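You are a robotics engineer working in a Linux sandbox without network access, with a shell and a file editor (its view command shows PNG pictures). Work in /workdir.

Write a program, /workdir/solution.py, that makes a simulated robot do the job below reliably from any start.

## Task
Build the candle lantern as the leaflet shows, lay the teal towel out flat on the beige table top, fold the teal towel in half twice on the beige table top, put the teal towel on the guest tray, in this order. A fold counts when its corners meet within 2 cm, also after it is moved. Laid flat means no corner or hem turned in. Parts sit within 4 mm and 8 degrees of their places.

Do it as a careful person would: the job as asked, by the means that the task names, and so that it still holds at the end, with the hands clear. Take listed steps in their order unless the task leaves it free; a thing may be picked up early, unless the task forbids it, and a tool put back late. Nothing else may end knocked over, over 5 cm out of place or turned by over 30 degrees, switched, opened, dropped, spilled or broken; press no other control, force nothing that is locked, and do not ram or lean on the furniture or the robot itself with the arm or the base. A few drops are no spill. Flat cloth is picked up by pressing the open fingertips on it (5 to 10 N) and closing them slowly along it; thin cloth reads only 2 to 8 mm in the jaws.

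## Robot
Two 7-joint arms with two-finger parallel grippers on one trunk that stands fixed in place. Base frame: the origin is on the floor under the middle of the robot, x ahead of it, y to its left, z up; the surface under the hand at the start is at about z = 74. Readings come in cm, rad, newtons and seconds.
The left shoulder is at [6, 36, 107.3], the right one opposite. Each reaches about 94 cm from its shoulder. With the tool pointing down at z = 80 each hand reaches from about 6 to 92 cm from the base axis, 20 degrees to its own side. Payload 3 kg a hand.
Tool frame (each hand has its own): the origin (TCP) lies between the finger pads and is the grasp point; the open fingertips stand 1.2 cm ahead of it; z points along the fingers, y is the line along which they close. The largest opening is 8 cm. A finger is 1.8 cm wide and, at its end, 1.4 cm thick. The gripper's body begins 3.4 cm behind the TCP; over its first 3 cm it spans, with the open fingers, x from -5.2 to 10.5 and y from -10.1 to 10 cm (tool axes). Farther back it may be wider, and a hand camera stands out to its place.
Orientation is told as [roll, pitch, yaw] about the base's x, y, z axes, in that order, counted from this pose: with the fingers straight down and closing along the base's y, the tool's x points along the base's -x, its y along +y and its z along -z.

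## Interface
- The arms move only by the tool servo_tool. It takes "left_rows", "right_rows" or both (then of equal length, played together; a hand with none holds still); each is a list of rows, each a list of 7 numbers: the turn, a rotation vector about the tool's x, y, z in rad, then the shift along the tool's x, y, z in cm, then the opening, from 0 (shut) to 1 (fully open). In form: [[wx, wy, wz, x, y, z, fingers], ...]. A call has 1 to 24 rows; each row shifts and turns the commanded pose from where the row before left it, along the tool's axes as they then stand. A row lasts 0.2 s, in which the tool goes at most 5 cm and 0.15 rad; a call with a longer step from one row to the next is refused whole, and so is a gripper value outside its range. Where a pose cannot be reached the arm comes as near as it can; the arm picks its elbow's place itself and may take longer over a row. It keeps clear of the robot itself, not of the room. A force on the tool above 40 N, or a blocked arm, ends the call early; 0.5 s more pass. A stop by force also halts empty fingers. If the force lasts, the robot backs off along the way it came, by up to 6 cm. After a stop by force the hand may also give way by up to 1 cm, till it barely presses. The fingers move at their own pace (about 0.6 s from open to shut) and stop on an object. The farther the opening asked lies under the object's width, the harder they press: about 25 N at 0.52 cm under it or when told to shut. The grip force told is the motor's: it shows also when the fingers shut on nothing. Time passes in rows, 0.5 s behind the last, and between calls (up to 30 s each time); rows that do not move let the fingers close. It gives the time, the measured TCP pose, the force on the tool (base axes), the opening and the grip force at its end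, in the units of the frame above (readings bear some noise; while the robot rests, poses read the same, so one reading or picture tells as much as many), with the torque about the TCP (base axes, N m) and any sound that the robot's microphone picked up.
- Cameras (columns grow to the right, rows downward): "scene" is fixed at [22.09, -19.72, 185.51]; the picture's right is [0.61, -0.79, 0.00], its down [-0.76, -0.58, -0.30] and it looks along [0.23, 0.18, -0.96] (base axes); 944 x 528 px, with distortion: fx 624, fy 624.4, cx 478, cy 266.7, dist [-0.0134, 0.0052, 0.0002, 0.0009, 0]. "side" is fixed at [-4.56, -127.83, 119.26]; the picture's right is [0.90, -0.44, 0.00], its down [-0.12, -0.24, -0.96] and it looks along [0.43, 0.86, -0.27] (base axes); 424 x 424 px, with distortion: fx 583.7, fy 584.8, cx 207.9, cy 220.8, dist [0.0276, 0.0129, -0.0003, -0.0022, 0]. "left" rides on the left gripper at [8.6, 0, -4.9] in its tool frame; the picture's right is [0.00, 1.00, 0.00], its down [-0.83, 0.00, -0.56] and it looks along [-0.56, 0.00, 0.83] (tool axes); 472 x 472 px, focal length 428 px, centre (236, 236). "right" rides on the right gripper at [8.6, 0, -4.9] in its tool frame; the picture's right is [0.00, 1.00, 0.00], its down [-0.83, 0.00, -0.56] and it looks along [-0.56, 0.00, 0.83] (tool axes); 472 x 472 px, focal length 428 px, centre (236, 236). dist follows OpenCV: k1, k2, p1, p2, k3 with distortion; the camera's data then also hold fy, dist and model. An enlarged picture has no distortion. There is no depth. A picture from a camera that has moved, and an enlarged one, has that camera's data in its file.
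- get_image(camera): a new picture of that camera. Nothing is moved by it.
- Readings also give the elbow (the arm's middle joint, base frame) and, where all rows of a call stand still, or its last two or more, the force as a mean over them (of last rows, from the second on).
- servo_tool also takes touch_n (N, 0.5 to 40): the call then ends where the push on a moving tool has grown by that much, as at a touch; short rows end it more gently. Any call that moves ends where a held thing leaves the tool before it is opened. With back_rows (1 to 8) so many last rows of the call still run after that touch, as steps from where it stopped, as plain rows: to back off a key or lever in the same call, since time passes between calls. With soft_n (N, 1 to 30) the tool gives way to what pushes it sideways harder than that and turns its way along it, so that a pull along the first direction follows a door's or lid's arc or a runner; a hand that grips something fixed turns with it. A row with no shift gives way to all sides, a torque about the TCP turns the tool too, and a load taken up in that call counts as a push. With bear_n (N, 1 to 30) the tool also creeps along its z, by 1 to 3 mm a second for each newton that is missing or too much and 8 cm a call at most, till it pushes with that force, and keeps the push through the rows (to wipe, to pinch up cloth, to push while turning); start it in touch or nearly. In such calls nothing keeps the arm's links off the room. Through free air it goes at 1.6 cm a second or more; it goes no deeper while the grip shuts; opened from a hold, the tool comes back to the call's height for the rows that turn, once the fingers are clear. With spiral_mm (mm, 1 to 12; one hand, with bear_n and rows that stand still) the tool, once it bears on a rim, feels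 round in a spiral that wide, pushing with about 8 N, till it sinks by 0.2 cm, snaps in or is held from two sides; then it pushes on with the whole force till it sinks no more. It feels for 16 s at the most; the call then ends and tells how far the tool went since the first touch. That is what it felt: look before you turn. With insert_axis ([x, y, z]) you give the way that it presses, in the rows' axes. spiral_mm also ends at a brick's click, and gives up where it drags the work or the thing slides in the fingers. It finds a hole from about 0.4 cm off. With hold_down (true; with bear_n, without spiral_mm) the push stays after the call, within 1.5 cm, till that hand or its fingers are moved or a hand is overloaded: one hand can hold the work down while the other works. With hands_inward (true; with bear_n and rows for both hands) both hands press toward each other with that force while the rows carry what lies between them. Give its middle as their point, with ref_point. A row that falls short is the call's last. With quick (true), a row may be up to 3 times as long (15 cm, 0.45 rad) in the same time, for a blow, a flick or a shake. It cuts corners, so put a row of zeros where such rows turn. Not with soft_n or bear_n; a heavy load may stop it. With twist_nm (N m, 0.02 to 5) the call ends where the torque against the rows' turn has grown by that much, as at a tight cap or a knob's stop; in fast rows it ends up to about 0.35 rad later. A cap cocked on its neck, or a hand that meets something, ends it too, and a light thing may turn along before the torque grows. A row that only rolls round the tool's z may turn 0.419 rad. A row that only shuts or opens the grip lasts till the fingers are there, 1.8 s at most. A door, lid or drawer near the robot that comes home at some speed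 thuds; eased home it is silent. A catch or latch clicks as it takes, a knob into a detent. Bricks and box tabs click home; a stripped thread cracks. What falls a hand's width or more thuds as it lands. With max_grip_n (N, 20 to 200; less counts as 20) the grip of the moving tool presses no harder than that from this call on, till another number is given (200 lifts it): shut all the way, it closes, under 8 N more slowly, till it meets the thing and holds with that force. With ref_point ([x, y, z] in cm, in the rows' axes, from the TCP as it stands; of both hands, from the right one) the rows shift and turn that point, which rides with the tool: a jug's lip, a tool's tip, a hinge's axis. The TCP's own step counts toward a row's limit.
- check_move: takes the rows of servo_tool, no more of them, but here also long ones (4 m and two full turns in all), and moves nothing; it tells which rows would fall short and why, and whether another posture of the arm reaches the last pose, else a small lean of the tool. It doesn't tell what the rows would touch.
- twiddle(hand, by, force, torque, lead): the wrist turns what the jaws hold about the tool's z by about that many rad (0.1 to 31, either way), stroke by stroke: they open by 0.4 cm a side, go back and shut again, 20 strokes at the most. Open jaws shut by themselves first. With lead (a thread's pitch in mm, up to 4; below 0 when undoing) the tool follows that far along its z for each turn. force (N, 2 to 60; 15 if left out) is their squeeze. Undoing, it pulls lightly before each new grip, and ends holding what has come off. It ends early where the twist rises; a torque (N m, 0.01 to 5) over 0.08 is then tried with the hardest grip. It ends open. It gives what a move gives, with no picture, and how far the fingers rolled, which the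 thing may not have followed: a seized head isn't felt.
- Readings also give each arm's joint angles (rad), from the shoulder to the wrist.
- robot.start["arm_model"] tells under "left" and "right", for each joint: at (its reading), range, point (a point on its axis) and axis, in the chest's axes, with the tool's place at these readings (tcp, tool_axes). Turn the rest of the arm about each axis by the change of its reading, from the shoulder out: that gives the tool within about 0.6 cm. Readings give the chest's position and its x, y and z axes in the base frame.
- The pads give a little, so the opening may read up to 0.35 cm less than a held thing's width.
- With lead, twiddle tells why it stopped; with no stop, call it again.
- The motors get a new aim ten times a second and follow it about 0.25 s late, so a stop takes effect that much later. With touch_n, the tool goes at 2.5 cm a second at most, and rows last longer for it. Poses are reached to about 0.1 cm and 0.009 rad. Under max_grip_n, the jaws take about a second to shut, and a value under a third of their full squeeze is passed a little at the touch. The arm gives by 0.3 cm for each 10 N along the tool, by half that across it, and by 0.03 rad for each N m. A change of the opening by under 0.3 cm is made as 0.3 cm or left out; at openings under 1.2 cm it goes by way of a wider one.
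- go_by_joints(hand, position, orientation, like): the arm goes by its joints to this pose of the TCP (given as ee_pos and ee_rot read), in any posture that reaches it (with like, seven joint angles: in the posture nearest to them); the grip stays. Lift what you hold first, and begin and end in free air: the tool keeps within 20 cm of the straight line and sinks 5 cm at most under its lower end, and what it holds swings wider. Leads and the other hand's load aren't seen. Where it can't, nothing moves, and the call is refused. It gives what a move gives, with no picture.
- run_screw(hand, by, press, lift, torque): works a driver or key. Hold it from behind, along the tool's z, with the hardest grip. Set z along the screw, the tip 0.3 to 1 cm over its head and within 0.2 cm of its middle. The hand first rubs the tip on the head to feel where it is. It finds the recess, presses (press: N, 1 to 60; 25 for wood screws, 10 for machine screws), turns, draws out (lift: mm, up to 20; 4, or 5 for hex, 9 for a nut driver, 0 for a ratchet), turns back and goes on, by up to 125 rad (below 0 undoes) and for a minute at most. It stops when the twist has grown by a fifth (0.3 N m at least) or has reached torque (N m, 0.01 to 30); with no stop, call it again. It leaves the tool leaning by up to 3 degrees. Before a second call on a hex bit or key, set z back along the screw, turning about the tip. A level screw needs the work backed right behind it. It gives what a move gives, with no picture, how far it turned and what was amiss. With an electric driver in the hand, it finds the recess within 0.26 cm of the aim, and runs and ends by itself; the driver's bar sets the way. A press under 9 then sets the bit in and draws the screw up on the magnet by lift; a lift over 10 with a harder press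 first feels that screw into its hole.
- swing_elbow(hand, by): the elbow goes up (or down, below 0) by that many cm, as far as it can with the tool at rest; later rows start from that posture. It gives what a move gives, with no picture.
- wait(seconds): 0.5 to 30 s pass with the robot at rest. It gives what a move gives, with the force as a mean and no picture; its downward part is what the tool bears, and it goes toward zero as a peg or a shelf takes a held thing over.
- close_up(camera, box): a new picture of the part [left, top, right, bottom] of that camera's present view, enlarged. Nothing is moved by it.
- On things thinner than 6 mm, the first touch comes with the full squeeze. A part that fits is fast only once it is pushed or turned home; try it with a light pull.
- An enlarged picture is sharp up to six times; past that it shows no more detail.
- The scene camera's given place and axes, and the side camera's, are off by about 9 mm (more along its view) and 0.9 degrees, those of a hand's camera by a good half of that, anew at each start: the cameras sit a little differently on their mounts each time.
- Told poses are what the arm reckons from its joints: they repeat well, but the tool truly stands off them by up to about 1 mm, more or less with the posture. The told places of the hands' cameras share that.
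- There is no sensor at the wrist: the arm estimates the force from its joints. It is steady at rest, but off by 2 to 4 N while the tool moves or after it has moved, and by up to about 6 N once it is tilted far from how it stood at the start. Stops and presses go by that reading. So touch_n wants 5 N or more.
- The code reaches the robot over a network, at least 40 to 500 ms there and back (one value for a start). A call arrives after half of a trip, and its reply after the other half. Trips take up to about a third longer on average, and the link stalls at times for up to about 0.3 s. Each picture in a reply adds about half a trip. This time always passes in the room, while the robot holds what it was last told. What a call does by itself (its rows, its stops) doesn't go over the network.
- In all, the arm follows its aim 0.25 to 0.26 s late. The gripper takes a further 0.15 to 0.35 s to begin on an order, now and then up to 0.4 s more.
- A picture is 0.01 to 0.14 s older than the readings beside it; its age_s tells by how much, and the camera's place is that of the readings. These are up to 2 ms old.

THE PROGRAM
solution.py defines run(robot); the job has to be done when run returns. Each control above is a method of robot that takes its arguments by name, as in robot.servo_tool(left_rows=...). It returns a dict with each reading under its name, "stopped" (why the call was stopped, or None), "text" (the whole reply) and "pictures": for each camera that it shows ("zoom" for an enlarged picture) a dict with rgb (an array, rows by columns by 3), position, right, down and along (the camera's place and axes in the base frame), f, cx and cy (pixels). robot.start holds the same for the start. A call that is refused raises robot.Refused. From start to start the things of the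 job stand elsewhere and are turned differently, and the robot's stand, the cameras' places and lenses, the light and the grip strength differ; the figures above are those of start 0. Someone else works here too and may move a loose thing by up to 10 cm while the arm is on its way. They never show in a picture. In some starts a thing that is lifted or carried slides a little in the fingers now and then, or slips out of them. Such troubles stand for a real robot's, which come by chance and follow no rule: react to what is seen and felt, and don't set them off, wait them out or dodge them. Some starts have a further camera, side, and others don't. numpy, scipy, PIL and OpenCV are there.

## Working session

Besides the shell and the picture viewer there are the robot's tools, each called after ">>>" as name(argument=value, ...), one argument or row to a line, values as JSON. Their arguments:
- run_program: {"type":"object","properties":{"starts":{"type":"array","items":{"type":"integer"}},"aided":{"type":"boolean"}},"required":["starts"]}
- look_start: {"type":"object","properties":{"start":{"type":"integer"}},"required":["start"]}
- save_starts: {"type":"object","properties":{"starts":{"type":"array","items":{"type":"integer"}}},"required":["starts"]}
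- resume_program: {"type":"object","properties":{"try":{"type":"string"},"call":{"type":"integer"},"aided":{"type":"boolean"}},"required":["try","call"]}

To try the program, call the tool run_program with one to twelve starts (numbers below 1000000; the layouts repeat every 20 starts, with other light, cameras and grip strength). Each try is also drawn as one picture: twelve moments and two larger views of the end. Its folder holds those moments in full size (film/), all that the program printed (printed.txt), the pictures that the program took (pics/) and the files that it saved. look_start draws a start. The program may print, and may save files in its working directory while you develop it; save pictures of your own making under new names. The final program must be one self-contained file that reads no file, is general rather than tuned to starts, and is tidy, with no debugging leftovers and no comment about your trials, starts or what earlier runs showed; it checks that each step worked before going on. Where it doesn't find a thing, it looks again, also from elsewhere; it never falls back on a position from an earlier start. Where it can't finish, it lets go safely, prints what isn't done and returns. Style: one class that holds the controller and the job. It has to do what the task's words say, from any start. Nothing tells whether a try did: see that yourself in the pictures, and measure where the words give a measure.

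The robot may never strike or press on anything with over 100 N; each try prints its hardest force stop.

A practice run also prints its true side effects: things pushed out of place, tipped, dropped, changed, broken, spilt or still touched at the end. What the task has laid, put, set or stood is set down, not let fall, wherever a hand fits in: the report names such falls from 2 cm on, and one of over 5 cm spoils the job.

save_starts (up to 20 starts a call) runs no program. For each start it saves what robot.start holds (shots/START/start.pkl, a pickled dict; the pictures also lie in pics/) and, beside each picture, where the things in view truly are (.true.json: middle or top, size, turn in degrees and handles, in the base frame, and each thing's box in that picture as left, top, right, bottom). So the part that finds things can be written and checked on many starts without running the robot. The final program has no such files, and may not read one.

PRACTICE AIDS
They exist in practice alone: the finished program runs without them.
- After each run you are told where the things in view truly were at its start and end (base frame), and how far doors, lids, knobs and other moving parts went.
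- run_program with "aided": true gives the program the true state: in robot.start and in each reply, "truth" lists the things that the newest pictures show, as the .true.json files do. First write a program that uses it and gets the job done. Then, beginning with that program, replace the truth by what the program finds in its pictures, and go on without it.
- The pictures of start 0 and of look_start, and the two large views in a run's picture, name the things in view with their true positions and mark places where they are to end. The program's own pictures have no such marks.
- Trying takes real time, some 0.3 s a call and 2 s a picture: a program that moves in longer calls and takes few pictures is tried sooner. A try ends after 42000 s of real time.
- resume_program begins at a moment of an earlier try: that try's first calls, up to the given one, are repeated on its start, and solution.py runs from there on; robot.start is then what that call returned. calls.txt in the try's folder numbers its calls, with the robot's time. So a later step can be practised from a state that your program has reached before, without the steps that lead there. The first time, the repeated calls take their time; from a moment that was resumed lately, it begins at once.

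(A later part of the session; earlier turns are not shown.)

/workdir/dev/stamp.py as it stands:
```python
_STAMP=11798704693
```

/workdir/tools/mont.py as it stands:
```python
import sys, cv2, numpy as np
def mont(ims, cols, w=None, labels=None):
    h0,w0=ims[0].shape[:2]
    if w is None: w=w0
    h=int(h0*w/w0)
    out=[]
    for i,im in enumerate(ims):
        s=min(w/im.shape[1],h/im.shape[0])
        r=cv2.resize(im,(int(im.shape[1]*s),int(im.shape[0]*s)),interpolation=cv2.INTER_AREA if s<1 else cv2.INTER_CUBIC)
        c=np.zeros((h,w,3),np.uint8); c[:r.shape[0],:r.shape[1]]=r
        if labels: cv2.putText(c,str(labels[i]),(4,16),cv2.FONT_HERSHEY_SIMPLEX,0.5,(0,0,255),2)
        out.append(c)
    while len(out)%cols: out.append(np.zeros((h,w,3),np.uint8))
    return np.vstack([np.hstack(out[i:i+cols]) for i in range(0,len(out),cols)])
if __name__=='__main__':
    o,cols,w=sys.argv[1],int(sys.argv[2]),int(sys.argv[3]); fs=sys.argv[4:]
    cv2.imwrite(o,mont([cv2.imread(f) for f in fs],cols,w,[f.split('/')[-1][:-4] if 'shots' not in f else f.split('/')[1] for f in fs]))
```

```bash
cd /workdir; cat dev/x6.py | sed -n 1,40p; cat dev/x12.py | sed -n 1,32p; cat dev/x15.py dev/x16.py; sed -n 1,14p dev/x14.py
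```

```text
import os
def _K(j): return np.array(j.robot.truth.get('teal towel',{}).get('own_corners',np.zeros((4,3))))-[0,0,74]
def _T(j,tag):
    K=_K(j); D=max(np.linalg.norm((a-b)[:2]) for a in K for b in K)
    print(f"  {tag} t{j.state['t']:.0f}",' '.join(_f(k,1) for k in K),f'spread {D:.1f}','g',j.gap('left'),j.gap('right'),j.state['left_finger_force'],j.state['right_finger_force'])
def _setup(j):
    j.tray=Record(middle=vec(60.4,-48.5),axis=vec(1,0)); j.pocket=vec(73.9,-48.5,75.55); j.leaflet=Record(foot=vec(80,-14),back=vec(1,0)); j.near,j.wall=38.4,51
    j.wood={'right':vec(.1755,-.3257,5.237)} if 0 else {}
    Job.check_fold=lambda *a:None
    ft=Job.find_towel; off=vec(-.25,-.55)
    def shifted(s,v,h=0.4):
        t=ft(s,v,h)
        if t: t.points=t.points+off; t.box.middle=t.box.middle+off
        return t
    Job.find_towel=shifted
def _variant(n):
    for k in range(n):
        try: os.mkdir(f'/tmp/var_{_STAMP}_{k}'); return k
        except OSError: pass
    return os.urandom(1)[0]%n
def _pinch(j,grips,opening,force,layers,start,final=0):
    j.move({h:[(above(xy,start+3),ax,opening),(above(xy,start),)] for h,(xy,ax) in grips.items()},3)
    rest=np.mean([j.state[h+'_wrist_force'][2] for h in grips])
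    j.move({h:[(above(xy,1.05+TOWEL.thick*layers**.85),)] for h,(xy,_) in grips.items()},0.5,touch_n=8)
    op=[opening]*3+list(np.arange(opening-.36,max(final+.2,.65+.55*layers),-.36))+[final]*(3 if final else 1)
    while j.fingers(grips,op,bear_n=force+float(np.clip(rest-.5,-1.5,2.5))) and len(op)>1:
        w=max(j.gap(h) for h in grips); op=[v for v in op[1:-1] if v<w-.1]+[final]
    for h in grips: j.opening[h],j.held[h]=final,'towel'
    _T(j,'closed'); g={h:[(j.at(h)+(0,0,2.5),)] for h in grips}
    try: j.move(g,1.5)
    except RuntimeError: j.move(g,1.5)
def _tilt(ax,way,a): return Rotation.from_rotvec(a*vec(*across(way),0)).as_matrix()@ax
def _fold2(j,half,V):
    axis,grips,ends=j.leftward(half),{},{}; nose,y=44,4; way=vec(-1,0)
    for h,along in(('left',half.box.width/2-V.a),('right',V.b-half.box.width/2)):
        lean=attitude(-SIDE[h]*math.pi/2,-.15)
        grips[h]=(j.midline(half,axis,along)-V.shift*across(axis)-1.2*lean[:2,2],attitude(heading(axis)-math.pi/2-SIDE[h]*math.pi/2,-.15))
        ends[h]=vec(nose,y+along)-1.2*lean[:2,2],_tilt(lean,way,V.roll)
    print(_f(V),_f(grips['left'][0]),_f(grips['right'][0]))
    j.travel({h:(above(xy,18),ax,V.gap) for h,(xy,ax) in grips.items()})
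def _snap(j,tag,cam='right'):
    j.robot.stack+= [tag,'s']; j.robot.get_image(camera=cam); del j.robot.stack[-2:]
def _edge(j,grips,out,g,drop,layers,force):
    """grips: hand -> (spot of the inner fingertip, axes)"""
    def pose(h,g,z):
        xy,ax=grips[h]; ax=_tilt(ax,out,min(.25,drop/g)); y=ax[:,1]*np.sign(ax[:2,1]@out)
        return above(xy,z)+y*g/2-1.2*ax[:,2],ax,g
    j.travel({h:pose(h,g,13) for h in grips}); j.move({h:[pose(h,g,1.6+.6*layers)] for h in grips},3)
    rest=np.mean([j.state[h+'_wrist_force'][2] for h in grips])
    j.move({h:[pose(h,g,.35*layers-.3)] for h in grips},.5,touch_n=8); z={h:j.at(h)[2]-pose(h,g,0)[0][2] for h in grips}; print('   inner tip z',_f(z))
    gs=[g]*2+list(np.arange(g-.36,.65+.45*layers,-.36))
    r=j.play({h:[pose(h,v,z[h]) for v in gs]+[(*pose(h,gs[-1]-.4,z[h])[:2],0)]*3 for h in grips},bear_n=force+float(np.clip(rest-.5,-1.5,2.5)))
    if r: j.fingers(grips,[0])
    for h in grips: j.held[h]='towel'
    _T(j,'closed'); print('   TCP',[_f(j.at(h),1) for h in grips])
def _low(j,half,V):
    grips,hem={},{}; axis=j.leftward(half); out=-across(axis); A,O=((half.points-half.box.middle)@np.c_[axis,out]).T
    for h,along in(('left',half.box.width/2-V.a),('right',V.b-half.box.width/2)):
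        ax=attitude(heading(axis)-math.pi/2-SIDE[h]*math.pi/2,-.25); base=half.box.middle+along*axis
        o=O[np.abs(A-along)<1]; lo,hi=np.percentile(o,[1,99]); print(h,'edges',_f(base+lo*out),_f(base+hi*out))
        grips[h]=(base+(hi-V.m2)*out,ax); hem[h]=base+lo*out-1.2*ax[:2,2]
    _edge(j,grips,out,V.m2+.8,.6,2,V.force)
    P=lambda pts:{h:[(above(hem[h]+s*out,z),_tilt(grips[h][1],-out,r)) for s,z,r in pts] for h in HANDS}
    for h in HANDS: hem[h]=hem[h]+V.off*out
    j.move(P(V.lift),3); j.note(j.robot.wait(seconds=1.5)); _T(j,'hang'); print('   TCP',_f(j.at('left'),1),j.state['left_joint angles'],j.state['right_joint angles'])
    if min(j.gap(h) for h in HANDS)<.62: raise RuntimeError('one layer')
    j.move(P(V.lay),4.8); _T(j,'laid'); print('   TCP',_f(j.at('left'),1),'hem want',_f(hem['left']))
    K=_K(j); d=K[2][0]-hem['left'][0] if K[2][2]>-1 else 0
    for h in HANDS: hem[h]=hem[h]+d*out
    j.move(P(V.down),2.5); _T(j,'low'); print('   TCP',_f(j.at('left'),1)); _snap(j,'low','left')
    g0=1.2; j.play({h:[(j.at(h)+(*(out*(g-g0)/2),0),j.pose[h][1],g) for g in np.linspace(1.6,V.wide,7)] for h in HANDS}); _T(j,'open'); _snap(j,'open','left')
    for h in HANDS: j.held[h]=None
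def _tug(j,half,V,by):
    axis=j.leftward(half); out=-across(axis); A,O=((half.points-half.box.middle)@np.c_[axis,out]).T
    along=half.box.width/2-2.5; ax=attitude(heading(axis)-math.pi,-.25); base=half.box.middle+along*axis
    lo=np.percentile(O[np.abs(A-along)<1],1)
    _edge(j,{'left':(base+(lo+V.mt)*out,ax)},-out,V.mt+.8,V.tdrop,2,V.tforce)
    p=j.at('left').copy()
    j.move({'left':[(p+(*(.5*out),3),),(p+(*(-by*out),3),),(p+(*(-by*out),.5),)]},1); _T(j,'tugged')
    j.play({'left':[(j.at('left')+(*(-out*(g-.7)/2),0),j.pose['left'][1],g) for g in np.linspace(1.4,V.mt+1.5,7)]}); j.held['left']=None
    j.rise(['left'],8); _T(j,'let go')
    return j.look_at_towel(half.box.middle,50)
def _hinge(j,half,V):
    grips,hem={},{}; axis=j.leftward(half); out=-across(axis); A,O=((half.points-half.box.middle)@np.c_[axis,out]).T
    for h,along in(('left',half.box.width/2-V.a),('right',V.b-half.box.width/2)):
        ax=attitude(heading(axis)-math.pi/2-SIDE[h]*math.pi/2,-.25); base=half.box.middle+along*axis
        o=O[np.abs(A-along)<1]; lo,hi=np.percentile(o,[1,99]); print(h,'edges',_f(base+lo*out),_f(base+hi*out))
        grips[h]=(base+(hi-V.m2)*out,ax); hem[h]=base+(hi-29.3)*out-1.2*ax[:2,2]
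    _edge(j,grips,out,V.m2+.8,.6,2,V.force); _snap(j,'closed','left')
    P=lambda pts:{h:[(above(hem[h]+s*out,z),_tilt(grips[h][1],-out,r)) for s,z,r in pts] for h in HANDS}
    j.move(P(V.up),2.5); _T(j,'mid')
    if min(j.gap(h) for h in HANDS)<.55: raise RuntimeError('one layer')
    j.move(P(V.down),2); _T(j,'low'); print('   TCP',_f(j.at('left'),1))
    g0=1.2; j.play({h:[(j.at(h)+(*(out*(g-g0)/2),0),j.pose[h][1],g) for g in np.linspace(1.6,V.wide,7)] for h in HANDS}); _T(j,'open'); _snap(j,'open','left')
    for h in HANDS: j.held[h]=None
    j.move({h:[(j.at(h)+(*(-s*out),z),) for s,z in((3,.5),(6,3),(6,10))] for h in HANDS},2); _T(j,'gone')
    return j.look_at_towel((hem['left']+hem['right'])/2+8*out,42)
def _sled(j,p,V):
    axis=j.leftward(p); out=-across(axis); A,O=((p.points-p.box.middle)@np.c_[axis,out]).T
    inner=p.box.middle+V.k*axis+(np.percentile(O[np.abs(A-V.k)<1.5],99)-V.m)*out; yaw=heading(axis); print('   inner',_f(inner))
    _edge(j,{'right':(inner,attitude(yaw))},out,V.m+.8,1.2,4,V.kforce); xy=j.at('right')[:2]; _zoom(j,xy)
    bay=j.tray.middle+TRAY.bay*j.tray.axis+(V.k,0); R=lambda y,r:_tilt(attitude(y),-vec(math.sin(y),-math.cos(y)),r)
    pts=[(xy+1*out,4.5,yaw,0),(xy+(4,-3),5,yaw-.4,.1),(xy+(5.5,-9),5,yaw-1,.2),(xy+(5.5,-16),5.5,0,.25),(bay+(0,22),6,0,.3),(bay+(0,17),V.Z,0,V.r)]
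    j.move({'right':[(above(q,z),R(y,r)) for q,z,y,r in pts]},2); _T(j,'before rim'); print(_f(j.pose['right'][1][:,2]),j.state['right_joint angles'])
    j.move({'right':[(above(bay+(0,7),V.Z),),(above(bay+(0,3),V.Z),)]},2); _T(j,'on rim'); _zoom(j,j.at('right')[:2])
    e=V.m-1-7.5
    j.move({'right':[(above(bay+(0,e),V.Z-1),),(above(bay+(0,e-1),5),R(0,0))]},1.5); _T(j,'in')
    j.move({'right':[(above(bay+(0,e-1),3.4),)]},0.5,touch_n=6); _T(j,'down')
    j.play({'right':[(j.at('right')+(0,-(g-1.8)/2,0),j.pose['right'][1],g) for g in np.linspace(2.2,V.m+1,8)]}); j.held['right']=None
    j.rise(['right'],8,2); _T(j,'placed'); _snap(j,'placed')
    return j.look_at_towel(bay,42)
_SIDECAM={'side':dict(position=vec(34.94,-104.98,112.12),along=vec(.2177,.9194,-.3277),right=unit(vec(.9194,-.2177,0)),down=np.cross(vec(.2177,.9194,-.3277),unit(vec(.9194,-.2177,0))),f=452,cx=212,cy=212,rgb=np.zeros((424,424)))}
_V=Record(mt=4.0,tdrop=-.05,tforce=8,a=2.5,b=3.0,m2=4.6,force=10,up=[(25,3.5,-.1),(23.4,7.2,0),(20,10.5,0),(15,11.8,0),(10.5,10.9,0)],down=[(6.8,8.0,0),(5.0,5.2,0),(4.6,4.0,0)],wide=5.5,k=1.0,m=5.5,kforce=10,Z=8.5,r=.5)
def _job(j):
    _setup(j); j.cams=_SIDECAM; half=j.find_towel(j.look('right')); _T(j,'half')
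    for _ in range(2):
        K=_K(j); d=K[2][0]-K[1][0]
        if d>.8: break
        half=_tug(j,half,_V,1.4-d)
    _sled(j,_hinge(j,half,_V),_V)
def _over(j,grips,hem,out,L,m,layers,V,tag):
    """hem: hand -> spot on the lower layer's hem; L: length from there to the held hem"""
    _edge(j,grips,out,m+.8,.3*layers,layers,10)
    R=L/2-m; z0=.55*layers+.3; mid={h:(hem[h]+grips[h][0]+m*out)/2-1.2*grips[h][1][:2,2] for h in HANDS}
    way={h:unit(grips[h][0]+m*out-hem[h]) for h in HANDS}
    def P(pts): return {h:[(above(mid[h]+s*way[h],z),grips[h][1]) for s,z in pts] for h in HANDS}
    arc=[((R+V.grow*a/3.14)*math.cos(a),z0+1.0+(R+V.up)*math.sin(a)) for a in np.linspace(.3,2.85,8)]
    j.move(P(arc[:5]),3.5); _T(j,'mid'); print('   q',j.state['left_joint angles'],j.state['right_joint angles'],j.state['left_elbow'])
    j.move(P(arc[5:]+[(-R-V.grow,z0+1.5+.55*layers)]),2.5); _T(j,'low'); print('   TCP',_f(j.at('left'),1),_f(j.at('right'),1))
    j.play({h:[(j.at(h)+(*(out*(g-.5*layers)/2),0),j.pose[h][1],g) for g in np.linspace(1.6,5.5,7)] for h in HANDS}); _T(j,'open')
    for h in HANDS: j.held[h]=None
    j.move({h:[(j.at(h)+(*(-s*out),z),) for s,z in((3,.5),(6,3),(6,10))] for h in HANDS},2); _T(j,tag)
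def _one(j,V):
    K=_K(j)[:,:2]; side=unit(K[0]+K[3]-K[1]-K[2]); out=-across(side); grips,hem={},{}
    for h,a,b,s,pitch in(('left',3,0,-1,V.lean),('right',2,1,1,V.lean-.35)):
        grips[h]=(K[a]+s*3*side+(.25-V.m1)*out,attitude(heading(side),pitch)); hem[h]=K[b]+(s*3-V.skew)*side-.25*out
    _over(j,grips,hem,out,45.0,V.m1,1,Record(grow=V.grow1,up=V.up1),'half')
def _two(j,V):
    K=_K(j)[:,:2]; out=unit(K[0]-K[1]); axis=across(out); grips,hem={},{}
    for h,back in(('left',2.5),('right',19.5)):
        grips[h]=(K[0]-back*axis+(.25-V.m2)*out,attitude(heading(axis)-math.pi/2-SIDE[h]*math.pi/2,-.25)); hem[h]=K[1]-back*axis-.25*out
    j.rise(HANDS,8); j.move({h:[(above(grips[h][0]+SIDE[h]*6*axis,20),grips[h][1])] for h in HANDS})
    _over(j,grips,hem,out,30.0,V.m2,2,Record(grow=V.grow2,up=V.up2),'packet')
def _job(j):
    _setup(j); j.cams=_SIDECAM; _snap(j,'flat'); _T(j,'flat')
    V=Record(lean=.4,m1=4.0,skew=1.3,grow1=.3,up1=-.5,m2=4.6,grow2=0,up2=-.2)
    _one(j,V); _zoom(j,(53,8),r=20); _two(j,V); _snap(j,'packet','left'); _snap(j,'packet')
def _zoom(j,xy,cam='side',r=17):
    p=j.robot.start['pictures'].get(cam) or j.cams.get(cam)
    if not p: return
    d=np.array([p['right'],p['down'],p['along']])@(above(xy,3)-p['position']); u,v=p['cx']+p['f']*d[0]/d[2],p['cy']+p['f']*d[1]/d[2]; w=p['f']*r/d[2]; H,W=p['rgb'].shape[:2]
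    try:
        x=j.robot.close_up(camera=cam,box=[int(max(0,u-w)),int(max(0,v-w)),int(min(W,u+w)),int(min(H,v+w))]); j.robot.n+=1
        _pickle.dump((dict(x['pictures']['zoom']),x.get('truth'),{}),open(f'p{j.robot.n:03d}_zoom_{cam}.pkl','wb'))
    except Exception as e: print('zoom',e)
def _flip(j,half,V):
    grips,base={},{}; axis=j.leftward(half); out=-across(axis); A,O=((half.points-half.box.middle)@np.c_[axis,out]).T
    for h,along in(('left',half.box.width/2-V.a),('right',V.b-half.box.width/2)):
        ax=attitude(heading(axis)-math.pi/2-SIDE[h]*math.pi/2,-.25); b=half.box.middle+along*axis
        hi=np.percentile(O[np.abs(A-along)<1],99); grips[h]=(b+(hi-V.m2)*out,ax); base[h]=b+hi*out-1.2*ax[:2,2]
    _edge(j,grips,out,V.m2+.8,.6,2,V.force)
```

```bash
cd /workdir; cat dev/spy.py; cat tools/go.sh tools/build.sh; ls runs | tr '\n' ' '
```

```text
# ---------------- development logging ----------------
import sys as _sys, pickle as _pickle, traceback as _tb, time as _time
_CAP=620
def _f(x,n=2):
    if isinstance(x,(float,np.floating)): return f'{x:.{n}f}'
    if isinstance(x,np.ndarray): return '['+' '.join(_f(float(v),n) for v in x.ravel())+']' if x.size<=8 else '#'
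    if isinstance(x,Record):
        if hasattr(x,'picture'): return f'v{x.n}'
        if hasattr(x,'area'): return f'towel(area {x.area:.0f} {x.box.length:.1f}x{x.box.width:.1f} at {_f(x.box.middle,1)} ax {_f(x.box.axis)} {"" if x.whole else "CUT "}tips '+' '.join(f'{_f(t.point,0)}{t.angle:.0f}' for t in x.tips[:7])+')'
        return '('+' '.join(f'{k}={_f(v,n)}' for k,v in vars(x).items() if k not in('axes','grips'))+')'
    if isinstance(x,dict): return '{'+' '.join(f'{str(k)[:3]}:{_f(v,n)}' for k,v in x.items())+'}'
    if isinstance(x,(list,tuple)): return '('+' '.join(_f(v,n) for v in x[:8])+')'
    return str(x)
class _Spy:
    def __init__(s,r):
        s.r=r; s.start=r.start; s.Refused=r.Refused; s.truth={}; s.n=0; s.calls=0; s.take(r.start); s.stack=[]; s.job=None
    def take(s,x):
        for t in x.get('truth') or []: s.truth[t['name']+('_top' if 'top' in t else '')]=t
    def __getattr__(s,name):
        def call(**k):
            if s.job.state['t']>_CAP: raise TimeoutError('cap')
            s.calls+=1; x=getattr(s.r,name)(**k); s.take(x)
            if name=='get_image':
                s.n+=1; p=dict(x['pictures'][k['camera']]); tag=s.stack[-2] if len(s.stack)>1 else 'x'
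                _pickle.dump((p,x.get('truth'),{**{a:b for a,b in s.job.state.items() if a not in('pictures','truth','arm_model')},'hand':k['camera'],'mount':dict(s.job.mount),'wood':dict(s.job.wood)}),open(f'p{s.n:03d}_{tag}_{k["camera"][0]}.pkl','wb'))
            elif x.get('stopped') and 'as was asked' not in x['stopped']: print(f'   !! #{s.calls} {x["stopped"][:110]}')
            return x
        return call
def _tw(spy):
    t=spy.truth.get('teal towel',{}); K=np.array(t.get('own_corners') or [])
    if not len(K): return ''
    return ' '.join(_f(k-[0,0,74],1) for k in K)+f" open {t.get('lies_open')}"
def _wrap(name,truth=None,pose=False):
    fn=getattr(Job,name)
    def w(self,*a,**k):
        spy=self.robot; spy.stack.append(name); out='?'
        try:
            r=fn(self,*a,**k); out=_f(r); 
            if name=='look': r.n=spy.n
            return r
        except RuntimeError as e: out='RAISED '+str(e)[:60]; raise
        finally:
            spy.stack.pop()
            if name!='look':
                st=self.state; ex=truth(self,spy,*a) if truth else ''
                if pose: ex+=' | '+' '.join(f"{h[0].upper()}{_f(np.array(st[h+'_ee_pos']),1)} g{st[h+'_finger_gap']} f{_f(np.array(st[h+'_wrist_force']),0)}" for h in HANDS if self.at(h)[2]<110 or self.held[h])
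                print(f"{st['t']:.0f}s #{spy.calls} {' '*len(spy.stack)}{name} {' '.join(_f(x,1) for x in a if isinstance(x,(str,float)) or hasattr(x,'picture'))} -> {out} {ex}",flush=True)
    setattr(Job,name,w)
_N={'cup':'brass candle cup','candle':'votive candle','chimney':'amber glass chimney'}
def _tp(spy,n):
    t=spy.truth.get(_N.get(n,n)); return f"T{t['centre']} tilt {t.get('tilt')} yaw {t.get('yaw')}" if t else ''
_fl=Job.look
def _look(self,hand):
    spy=self.robot; spy.stack.append('look'); v=_fl(self,hand); spy.stack.pop(); v.n=spy.n; return v
Job.look=_look
_wrap('find_tray',lambda j,s:_f(j.tray)+_tp(s,'guest tray'))
_wrap('find_edges',lambda j,s,v:f"near {j.near:.1f} wall {j.wall:.1f} T{s.truth.get('beige table top_top',{}).get('top')}")
_wrap('find_leaflet',lambda j,s,v:_f(j.leaflet)+_tp(s,'leaflet'))
_wrap('find_parts',lambda j,s,n,v:' '.join(_tp(s,k).split(' tilt')[0] for k in n))
_wrap('calibrate',lambda j,s,h,*a:_f(j.mount[h],3))
_wrap('fit_ring'); _wrap('foot_offset'); _wrap('sight_ring'); _wrap('search'); _wrap('free_spot'); _wrap('part_views'); _wrap('survey')
_wrap('pick',lambda j,s,h,n:_tp(s,n),True); _wrap('set_down',None,True); _wrap('insert',lambda j,s,n,b:_tp(s,n)+_tp(s,'guest tray'),True)
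_wrap('look_at_towel',lambda j,s,*a:f'v{s.n} T '+_tw(s)); _wrap('pinch',lambda j,s,*a:_tw(s),True); _wrap('take_tip'); _wrap('stretch',None,True); _wrap('drape',lambda j,s,*a:_tw(s),True)
for _n in('long_edge','lies_flat','spread_by_diagonal','spread_by_edge','first_fold','second_fold','put_on_tray','let_go','seated'): _wrap(_n)
_fg=Job.fingers
def _fingers(self,hands,op,**o):
    p=self.at('right').copy(); r=_fg(self,hands,op,**o)
    if 'spiral_mm' in o: print('   SPIRAL from',_f(p),'by',_f(self.at('right')-p))
    return r
Job.fingers=_fingers
_mv=Job.move
def _move(self,paths,*a,**o):
    r=_mv(self,paths,*a,**o)
    for h,p in paths.items():
        g=[w[0] for w in p if len(w) and w[0] is not None]
        if g and 'touch_n' not in o and np.linalg.norm(g[-1]-self.at(h))>1: print('   SHORT',h,self.robot.stack[-1:],_f(g[-1],1),_f(self.at(h),1),self.state[h+'_joint angles'])
    if self.state['left_elbow'][1]>(self.wall or 60)-9: print('   ELBOW',self.state['left_elbow'])
    return r
Job.move=_move
_LAY={61.33:0,64.05:1,62.8:2,56.39:3,51.23:4,55.45:5,56.58:6,61.77:7,47.97:8,50.57:9,60.44:10,56.5:11,63.5:12,52.71:13,64.25:14,55.01:15,53.52:16,52.31:17,56.28:18,60.8:19}
def _layout(j): return _LAY.get(j.robot.start['left_ee_pos'][0],-1)
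def _job(j): j.run()
def run(robot):
    out=_sys.stdout; _sys.stdout=open('log.txt','w'); spy=_Spy(robot); j=spy.job=Job(spy); t0=_time.time()
    try: _job(j)
    except Exception: _tb.print_exc(file=_sys.stdout)
    print('END',j.state['t'],'real',int(_time.time()-t0)); _sys.stdout.close(); _sys.stdout=out
# go.sh "layout stage" files... : mock, then build with a fresh stamp
cd /workdir; M=$1; shift
echo "_STAMP=$(date +%s)" > dev/stamp.py; sh tools/build.sh dev/stamp.py "$@" && python3 tools/mock.py $M; grep -A12 Traceback /tmp/mock/log.txt; tail -2 /tmp/mock/log.txt | cut -c1-160
echo "_STAMP=1$(date +%s)" > dev/stamp.py; sh tools/build.sh dev/stamp.py "$@"
cd /workdir; cat src/main.py dev/spy.py "$@" > solution.py
002_start0 003_start0 004_start1 004_start17 004_start4 005_start1 005_start17 005_start4 006_start0 006_start1 006_start12 006_start13 006_start16 006_start18 006_start2 006_start3 006_start4 006_start5 006_start7 006_start9 007_start117 007_start137 007_start157 007_start17 007_start177 007_start197 007_start217 007_start237 007_start37 007_start57 007_start77 007_start97 008_start18 009_start18 010_start18 011_start18 012_start18 013_start18 014_start18 015_start18 016_start20 016_start21 016_start22 016_start24 016_start25 016_start257 016_start26 016_start28 016_start31 016_start33 016_start34 016_start38 017_start25 018_start18 019_start0 019_start1 019_start2 019_start3 020_start18 021_start18 022_start18 023_start18 024_start18 025_start18 026_start18 027_start18 028_start18 029_start18 030_start18 031_start18 032_start18 033_start18 034_start18 035_start18 036_start18 037_start18 038_start18 039_start18 
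```

```bash
cd /workdir; cat tools/pk.py; cat tools/mock.py | head -70; ls tools; for d in runs/016*; do echo $d $(ls $d/*.pkl | wc -l); done; cut -c1-170 runs/016_start21/log.txt | tail -60
```

```text
import sys,pickle,cv2,subprocess,os
os.makedirs('/tmp/pk',exist_ok=True); out=[]
for f in sys.argv[3:]:
    if f.endswith('.pkl'):
        n='/tmp/pk/'+f.split('/')[-2].replace('start','')+'_'+os.path.basename(f)[:-4]+'.png'; cv2.imwrite(n,pickle.load(open(f,'rb'))[0]['rgb'][...,::-1]); out.append(n)
    else: out.append(f)
subprocess.run(['python','/workdir/tools/mont.py','/workdir/v/a.png',sys.argv[1],sys.argv[2]]+out)
# crude kinematic stand-in with a painter's renderer, to catch crashes before a real run
import pickle,json,glob,sys,runpy,os,numpy as np,cv2,math
from scipy.spatial.transform import Rotation as Rot
R0=np.diag([-1.,1.,-1.]); A=lambda *a:np.array(a,float)
class Refused(Exception): pass
PP={'brass candle cup':(2.9,2.2,(150,100,20)),'votive candle':(1.85,5.2,(215,205,180)),'amber glass chimney':(2.6,8.4,(170,90,30))}
class M:
    Refused=Refused
    def __init__(s,i):
        s.start=pickle.load(open(f'/workdir/shots/{i}/start.pkl','rb')); s.r={k:v for k,v in s.start.items() if k!='pictures'}
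        T={t['name']+('_top' if 'top' in t else ''):t for f in glob.glob(f'/workdir/shots/{i}/pics/*.true.json') for t in json.load(open(f))['things']}
        s.cx,s.cy=T['beige table top_top']['top'][:2]; s.leaf=T['leaflet']; s.p={n:A(*T[n]['centre'][:2],74) for n in PP}; s.h={}; s.cloth=set()
        c=A(*T['teal towel']['centre'][:2]); s.tw=c+A((-9,-9),(-3,0),(-11,10),(0,6),(9,10),(8,-10)); s.stage=int(sys.argv[2]) if len(sys.argv)>2 else 0
        s.fail=set(map(int,sys.argv[3:])); s.ng=0
    def pose(s,h): return np.array(s.r[h+'_ee_pos']),Rot.from_euler('xyz',s.r[h+'_ee_rot']).as_matrix()@R0
    def servo_tool(s,**k):
        rel=None; s.r['stopped']=None
        for h in('left','right'):
            p,R=s.pose(h); rows=k.get(h+'_rows') or []; assert len(rows)<=24; json.dumps(k)
            for w in rows:
                q=3 if k.get("quick") else 1; assert np.linalg.norm(w[:3])<=0.15*q and np.linalg.norm(w[3:6])<=5*q and 0<=w[6]<=1,w
                p=p+R@w[3:6]; R=R@Rot.from_rotvec(w[:3]).as_matrix(); g=w[6]*8
                if h in s.h:
                    n,o=s.h[h]; fl=74+(0 if p[1]>s.cy-22 else {2.9:.6,1.85:1,2.6:.95}[PP[n][0]]); p[2]=max(p[2],fl-o[2]); s.p[n]=p+o
                    if g>2*PP[n][0]: del s.h[h]
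                    else: g=2*PP[n][0]
                elif h in s.cloth:
                    if g>2: s.cloth.discard(h); rel=p
                    else: g=1.6
                elif g==0 and s.r[h+'_finger_gap']>0:
                    s.ng+=1; n=min(PP,key=lambda n:np.linalg.norm(s.p[n][:2]-p[:2]))
                    if s.ng in s.fail: pass
                    elif np.linalg.norm(s.p[n][:2]-p[:2])<1 and 'bear_n' not in k: s.h[h]=(n,s.p[n]-p); g=2*PP[n][0]
                    elif p[2]<79: s.cloth.add(h); g=1.6
                s.r[h+'_finger_gap']=round(g,2)
            s.r[h+'_ee_pos']=[round(float(x),2) for x in p]; s.r[h+'_ee_rot']=list(Rot.from_matrix(R@R0).as_euler('xyz'))
        if rel is not None and not s.cloth:
            s.stage+=1; x=rel[0]; y=(s.r['left_ee_pos'][1]+s.r['right_ee_pos'][1])/2; B=lambda x,y,a,b:A((x,y),(x+a,y),(x+a,y+b),(x,y+b))
            s.tw=[0,A((x,y-26.7),(x+24.6,y-10.4),(x+17.7,y),(x+24.6,y+10.4),(x,y+26.7)),B(x-2,y-22.3,29.5,44.6),B(x,y-22.3,15,44.6),B(x-7.5,rel[1],15,22.5),B(x-7,rel[1]-7.5,22.5,15)][min(s.stage,5)]
        s.r['t']+=0.5+0.2*len(k.get('left_rows') or k.get('right_rows')); return dict(s.r)
    def wait(s,seconds): return dict(s.r)
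    def go_by_joints(s,hand,position,orientation,like=None):
        s.r[hand+"_ee_pos"]=list(position); s.r[hand+"_ee_rot"]=list(orientation); return dict(s.r)
    def get_image(s,camera):
        c=dict(s.start['pictures'][camera])
        if camera not in('left','right'): return {'pictures':{camera:c}}
        p,R=s.pose(camera); c.update(position=p+R@[8.6,0,-4.9],right=R@[0,1,0],down=R@[-.828,0,-.561],along=R@[-.561,0,.828]); im=np.full((472,472,3),(110,100,85),np.uint8)
        def poly(P,col):
            d=(np.array(P,float)-c['position'])@np.array([c['right'],c['down'],c['along']]).T; o=[]
            for a,b in zip(d,np.roll(d,-1,0)):
                if a[2]>1: o.append(a)
                if (a[2]>1)!=(b[2]>1): o.append(a+(b-a)*(1-a[2])/(b[2]-a[2]))
            if len(o)>2: o=np.array(o); cv2.fillPoly(im,[np.int32(16*(236+427.6*o[:,:2]/o[:,2:]))],col,cv2.LINE_AA,4)
        box=lambda x,y,a,b,z:[(x-a,y-b,z),(x+a,y-b,z),(x+a,y+b,z),(x-a,y+b,z)]; an=np.linspace(0,6.283,48); disc=lambda q,r:q+np.c_[r*np.cos(an),r*np.sin(an),0*an]
        poly(box(s.cx,s.cy,35,65,74),(195,160,112)); a=math.radians(s.leaf['yaw']+90); n=A(math.cos(a),math.sin(a),0); t=A(-n[1],n[0],0); F=A(*s.leaf['centre'][:2],74)-9.65*n; U=14*n+A(0,0,26.5)
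        poly([F-21*t,F+21*t,F+21*t+U,F-21*t+U],(200,195,180)); poly(box(s.cx-13,s.cy-34.5,17.5,11,76.2),(95,64,47)); poly(disc(A(s.cx+.5,s.cy-34.5,75.55),2.975),(60,40,30))
        poly(np.c_[s.tw,np.full(len(s.tw),74.4)],(100,130,115))
        for n,(r,H,col) in PP.items():
            for z in np.linspace(0,H,25): poly(disc(s.p[n]+[0,0,z],r),tuple(int(v*.7) for v in col))
            poly(disc(s.p[n]+[0,0,H],r),col)
            if r>2: poly(disc(s.p[n]+[0,0,H],r-.24),tuple(int(v*.6) for v in col))
        c['rgb']=im; return {**({'truth':[{'name':'teal towel','own_corners':[[67.6,22.5,74.3],[38.3,22.3,74.3],[38.6,-22.3,74.3],[68.1,-22,74.3]]}]} if os.environ.get('TRUTH') else {}),'pictures':{camera:c},'stopped':None,'text':''}
os.makedirs('/tmp/mock',exist_ok=True); os.chdir('/tmp/mock'); os.system('rm -f p*.pkl')
runpy.run_path(os.environ.get('SOL','/workdir/solution.py'))['run'](M(int(sys.argv[1])))
build.sh
go.sh
lg.py
mock.py
mont.py
pk.py
tl.py
runs/016_start20 53
runs/016_start21 54
runs/016_start22 52
runs/016_start24 56
runs/016_start25 49
runs/016_start257 61
runs/016_start26 60
runs/016_start28 80
runs/016_start31 57
runs/016_start33 9
runs/016_start34 67
runs/016_start38 93
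217s #115 set_down left -> None  | L[54.8 12.5 92.7] g8.01 f[-0 1 1]
226s #119   fit_ring v36 2.0 -> ([54.80 12.54 82.40] 0.67) 
226s #119  sight_ring right -> ([54.80 12.54 82.40] v36) 
228s #121  fit_ring v37 1.0 -> ([54.93 12.60 82.40] 0.64) 
234s #124   fit_ring v38 0.9 -> ([54.78 12.61 74.04] 0.67) 
234s #124  foot_offset v38 chimney -> 0.03 
236s #125 pick right chimney -> (pitch=0 bias=0.02) T[54.6, 12.6, 79.7] tilt 0 yaw 76.0 | R[54.8 12.5 82.1] g5.04 f[2 1 -0]
242s #128   fit_ring v39 2.0 -> ([63.91 -43.36 76.80] 0.70) 
242s #128  sight_ring right -> ([63.91 -43.36 76.80] v39) 
242s #128   fit_ring v39 0.9 -> ([66.45 -43.30 83.05] 0.84) 
242s #128  foot_offset v39 chimney -> 0.04 
   !! #131 stopped in row 2 (right hand): it sank and bears again, or is held from two sides; the commanded pose is now t
   SPIRAL from [63.93 -43.43 83.36] by [0.15 0.04 -1.75]
258s #135    fit_ring v40 2.0 -> ([64.03 -43.36 83.35] 0.75) 
258s #135   sight_ring right -> ([64.03 -43.36 83.35] v40) 
258s #135  seated chimney -> True 
258s #135 insert chimney 0.0 -> None T[63.9, -43.4, 79.2] tilt 0 yaw 76.0T[50.4, -43.5, 75.1] tilt 0 yaw -90.0 | R[66.4 -43.3 96.4] g8.01 f[2 0 0]
263s #137 look_at_towel  -> towel(area 359 23.9x22.9 at [50.9 -7.4] ax [-0.71 0.70] tips [49 -22]108 [38 -4]110 [60 0]114 [61 -3]118 [36 -8]126 [42 -2]131 [59 -9]134) v41
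263s #137 lies_flat  -> False 
263s #137 long_edge  -> None 
280s #143   pinch 5.0 -> () [45.3 -1.7 0.3] [59.5 0.4 0.8] [47.4 -21.9 0.3] [38.8 -3.3 1.6] open 0.3 | R[50.0 -18.7 77.9] g0.45 f[2 1 -0]
280s #143  take_tip right -> 1.57 
   !! #154 stopped in row 3 (left hand): the held thing left the tool; the commanded pose is now the measured one
309s #155   pinch 5.0 -> (left) [50.8 0.7 0.3] [45.0 -13.7 0.3] [42.9 -27.4 17.1] [39.6 -24.1 0.4] open 0.27 | L[52.3 -2.9 78.2] g0.0 f[-1 -1 -1] R[47.0 -27.0 96.0] g0.45
330s #161   pinch 6.0 -> () [51.8 1.3 4.3] [45.1 -13.5 0.3] [42.9 -27.4 17.1] [39.6 -24.0 0.4] open 0.24 | L[52.2 -2.8 77.7] g0.66 f[1 0 -0] R[47.0 -27.0 96.0] g0.45 f[2 
330s #161  take_tip left -> 0.00 
339s #164  stretch 30.8 -> 45.68  | L[53.0 22.7 108.0] g0.63 f[0 -4 0] R[52.9 -22.9 108.0] g0.45 f[2 4 -1]
347s #167  drape 26.5 31.8 2.4 -> None [34.2 26.3 3.0] [51.3 8.3 1.9] [33.5 -23.9 0.2] [47.1 -12.2 0.7] open 0.46 | L[33.5 22.2 76.4] g0.63 f[1 -1 2] R[33.5 -22.4 76.5] g
351s #169 spread_by_diagonal  -> None 
360s #173 look_at_towel  -> towel(area 628 51.7x22.0 at [40.3 -2.7] ax [0.02 1.00] tips [31 23]69 [47 -12]112 [51 9]117 [29 -24]139 [34 -28]143) v46 T [30.5 23.5 0.3] [51
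360s #173 lies_flat  -> False 
360s #173 long_edge  -> None 
380s #180   pinch 5.0 -> () [29.0 21.2 4.6] [51.4 9.7 1.9] [34.6 -27.7 0.3] [46.9 -10.9 0.7] open 0.51 | L[31.5 20.0 78.2] g0.32 f[-1 0 -0]
380s #180  take_tip left -> -1.57 
408s #191   pinch 5.0 -> () [45.2 29.1 21.9] [49.8 29.6 0.9] [51.3 -8.3 2.8] [47.9 12.6 0.6] open 0.36 | L[47.1 27.1 96.1] g0.28 f[-1 -0 2] R[47.3 -7.2 77.9] g0.84 f[2 1 
408s #191  take_tip right -> 1.57 
414s #193  stretch 38.9 -> 46.92  | L[53.0 23.4 108.0] g0.28 f[-1 -2 -0] R[53.1 -23.5 107.9] g0.8 f[1 3 -0]
421s #196  drape 26.5 31.8 2.4 -> None [30.8 24.8 1.4] [51.5 9.6 1.3] [37.0 -20.9 2.5] [46.5 -15.3 1.2] open 0.52 | L[33.4 23.0 76.5] g0.28 f[2 1 1] R[33.5 -22.8 76.6] g0
431s #198 spread_by_diagonal  -> None 
439s #202 look_at_towel  -> towel(area 764 52.8x24.3 at [39.3 -2.5] ax [0.00 1.00] tips [28 24]76 [47 -15]104 [51 10]112 [28 -27]134 [33 -28]143) v50 T [27.7 24.1 1.3] [5
439s #202 lies_flat  -> False 
439s #202 long_edge  -> (cost=6.68 tips={lef:(point=[51.40 9.60] inward=[-0.97 -0.26] angle=111.70) rig:(point=[27.60 -26.60] inward=[0.81 0.59] angle=134.34)} turn=0.58)
460s #207  pinch 5.0 -> () [29.0 24.1 1.3] [50.6 9.6 1.8] [29.9 -27.9 1.7] [46.7 -15.3 1.1] open 0.57 | L[48.2 8.8 77.6] g0.63 f[-0 1 0] R[30.2 -24.7 78.2] g0.63 f[2 2 -1
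465s #209  stretch  -> 40.58  | L[53.0 20.2 108.1] g0.59 f[-0 -3 1] R[52.9 -20.4 108.1] g0.63 f[1 3 1]
473s #212  drape 26.5 31.8 2.4 -> None [58.9 21.6 0.3] [34.9 22.1 1.4] [35.6 -22.0 0.9] [56.5 -22.8 1.2] open 0.87 | L[33.5 19.8 76.4] g0.63 f[0 -1 2] R[33.4 -19.9 76.5] 
476s #214 spread_by_edge  -> None 
484s #217 look_at_towel  -> towel(area 1297 44.8x30.5 at [43.7 -0.2] ax [0.05 1.00] tips [57 -23]101 [30 22]105 [28 -21]114 [58 21]121) v51 T [58.9 21.6 0.3] [29.4 22.2 0
484s #217 lies_flat  -> True 
505s #222  pinch 6.0 -> () [56.9 21.5 0.3] [32.2 22.4 0.3] [30.1 -21.9 0.3] [54.8 -22.6 1.1] open 0.9 | L[44.7 18.0 77.7] g0.45 f[0 -1 -0] R[42.9 -18.6 77.8] g0.45 f[2 1 
514s #225  drape 14.6 23.6 3.0 -> None [49.8 22.2 0.9] [49.3 22.2 0.3] [49.0 -22.4 0.4] [49.2 -21.8 1.8] open 0.48 | L[37.1 18.3 76.9] g0.45 f[1 1 3] R[37.0 -18.3 77.2] g
526s #230  look_at_towel  -> towel(area 654 44.9x16.4 at [43.3 -0.2] ax [-0.01 1.00] tips [36 -23]98 [35 21]111 [50 22]115 [49 -22]118) v52 T [49.8 22.2 0.9] [49.3 22.2 0
526s #230 fold_lengthwise  -> towel(area 654 44.9x16.4 at [43.3 -0.2] ax [-0.01 1.00] tips [36 -23]98 [35 21]111 [50 22]115 [49 -22]118) 
541s #235  pinch  -> () [50.4 19.4 0.9] [49.9 19.4 0.3] [49.7 -20.1 0.4] [49.9 -19.5 1.7] open 0.44 | R[45.1 0.8 77.9] g1.36 f[1 1 -0]
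549s #238  drape 22.4 31.4 3.6 -> None [52.7 -6.3 1.9] [51.3 -6.1 1.5] [50.9 -2.9 0.3] [53.3 -6.9 0.3] open 0.26 | R[45.0 -24.5 77.6] g1.36 f[2 1 4]
555s #242  look_at_towel  -> towel(area 365 25.4x15.7 at [45.0 -15.2] ax [0.07 1.00] tips [51 -3]109 [37 -26]112 [53 -6]113 [51 -28]117 [38 -4]119) v53 T [52.7 -6.3 1.9] 
555s #242 fold_crosswise  -> towel(area 365 25.4x15.7 at [45.0 -15.2] ax [0.07 1.00] tips [51 -3]109 [37 -26]112 [53 -6]113 [51 -28]117 [38 -4]119) 
569s #247  pinch 7.4 11.0 -> () [52.6 -8.3 2.0] [51.3 -8.1 1.5] [51.0 -4.5 0.3] [53.4 -8.4 0.3] open 0.23 | R[44.4 -20.9 78.5] g1.54 f[2 -1 -2]
598s #256  look_at_towel  -> towel(area 327 22.2x16.4 at [47.0 -43.3] ax [-1.00 0.00] tips [36 -50]104 [58 -36]109 [37 -36]115 [57 -51]129) v54 T [56.4 -50.4 2.0] [56.8 -
598s #256 put_on_tray  -> None 
END 598.4 real 2625
```

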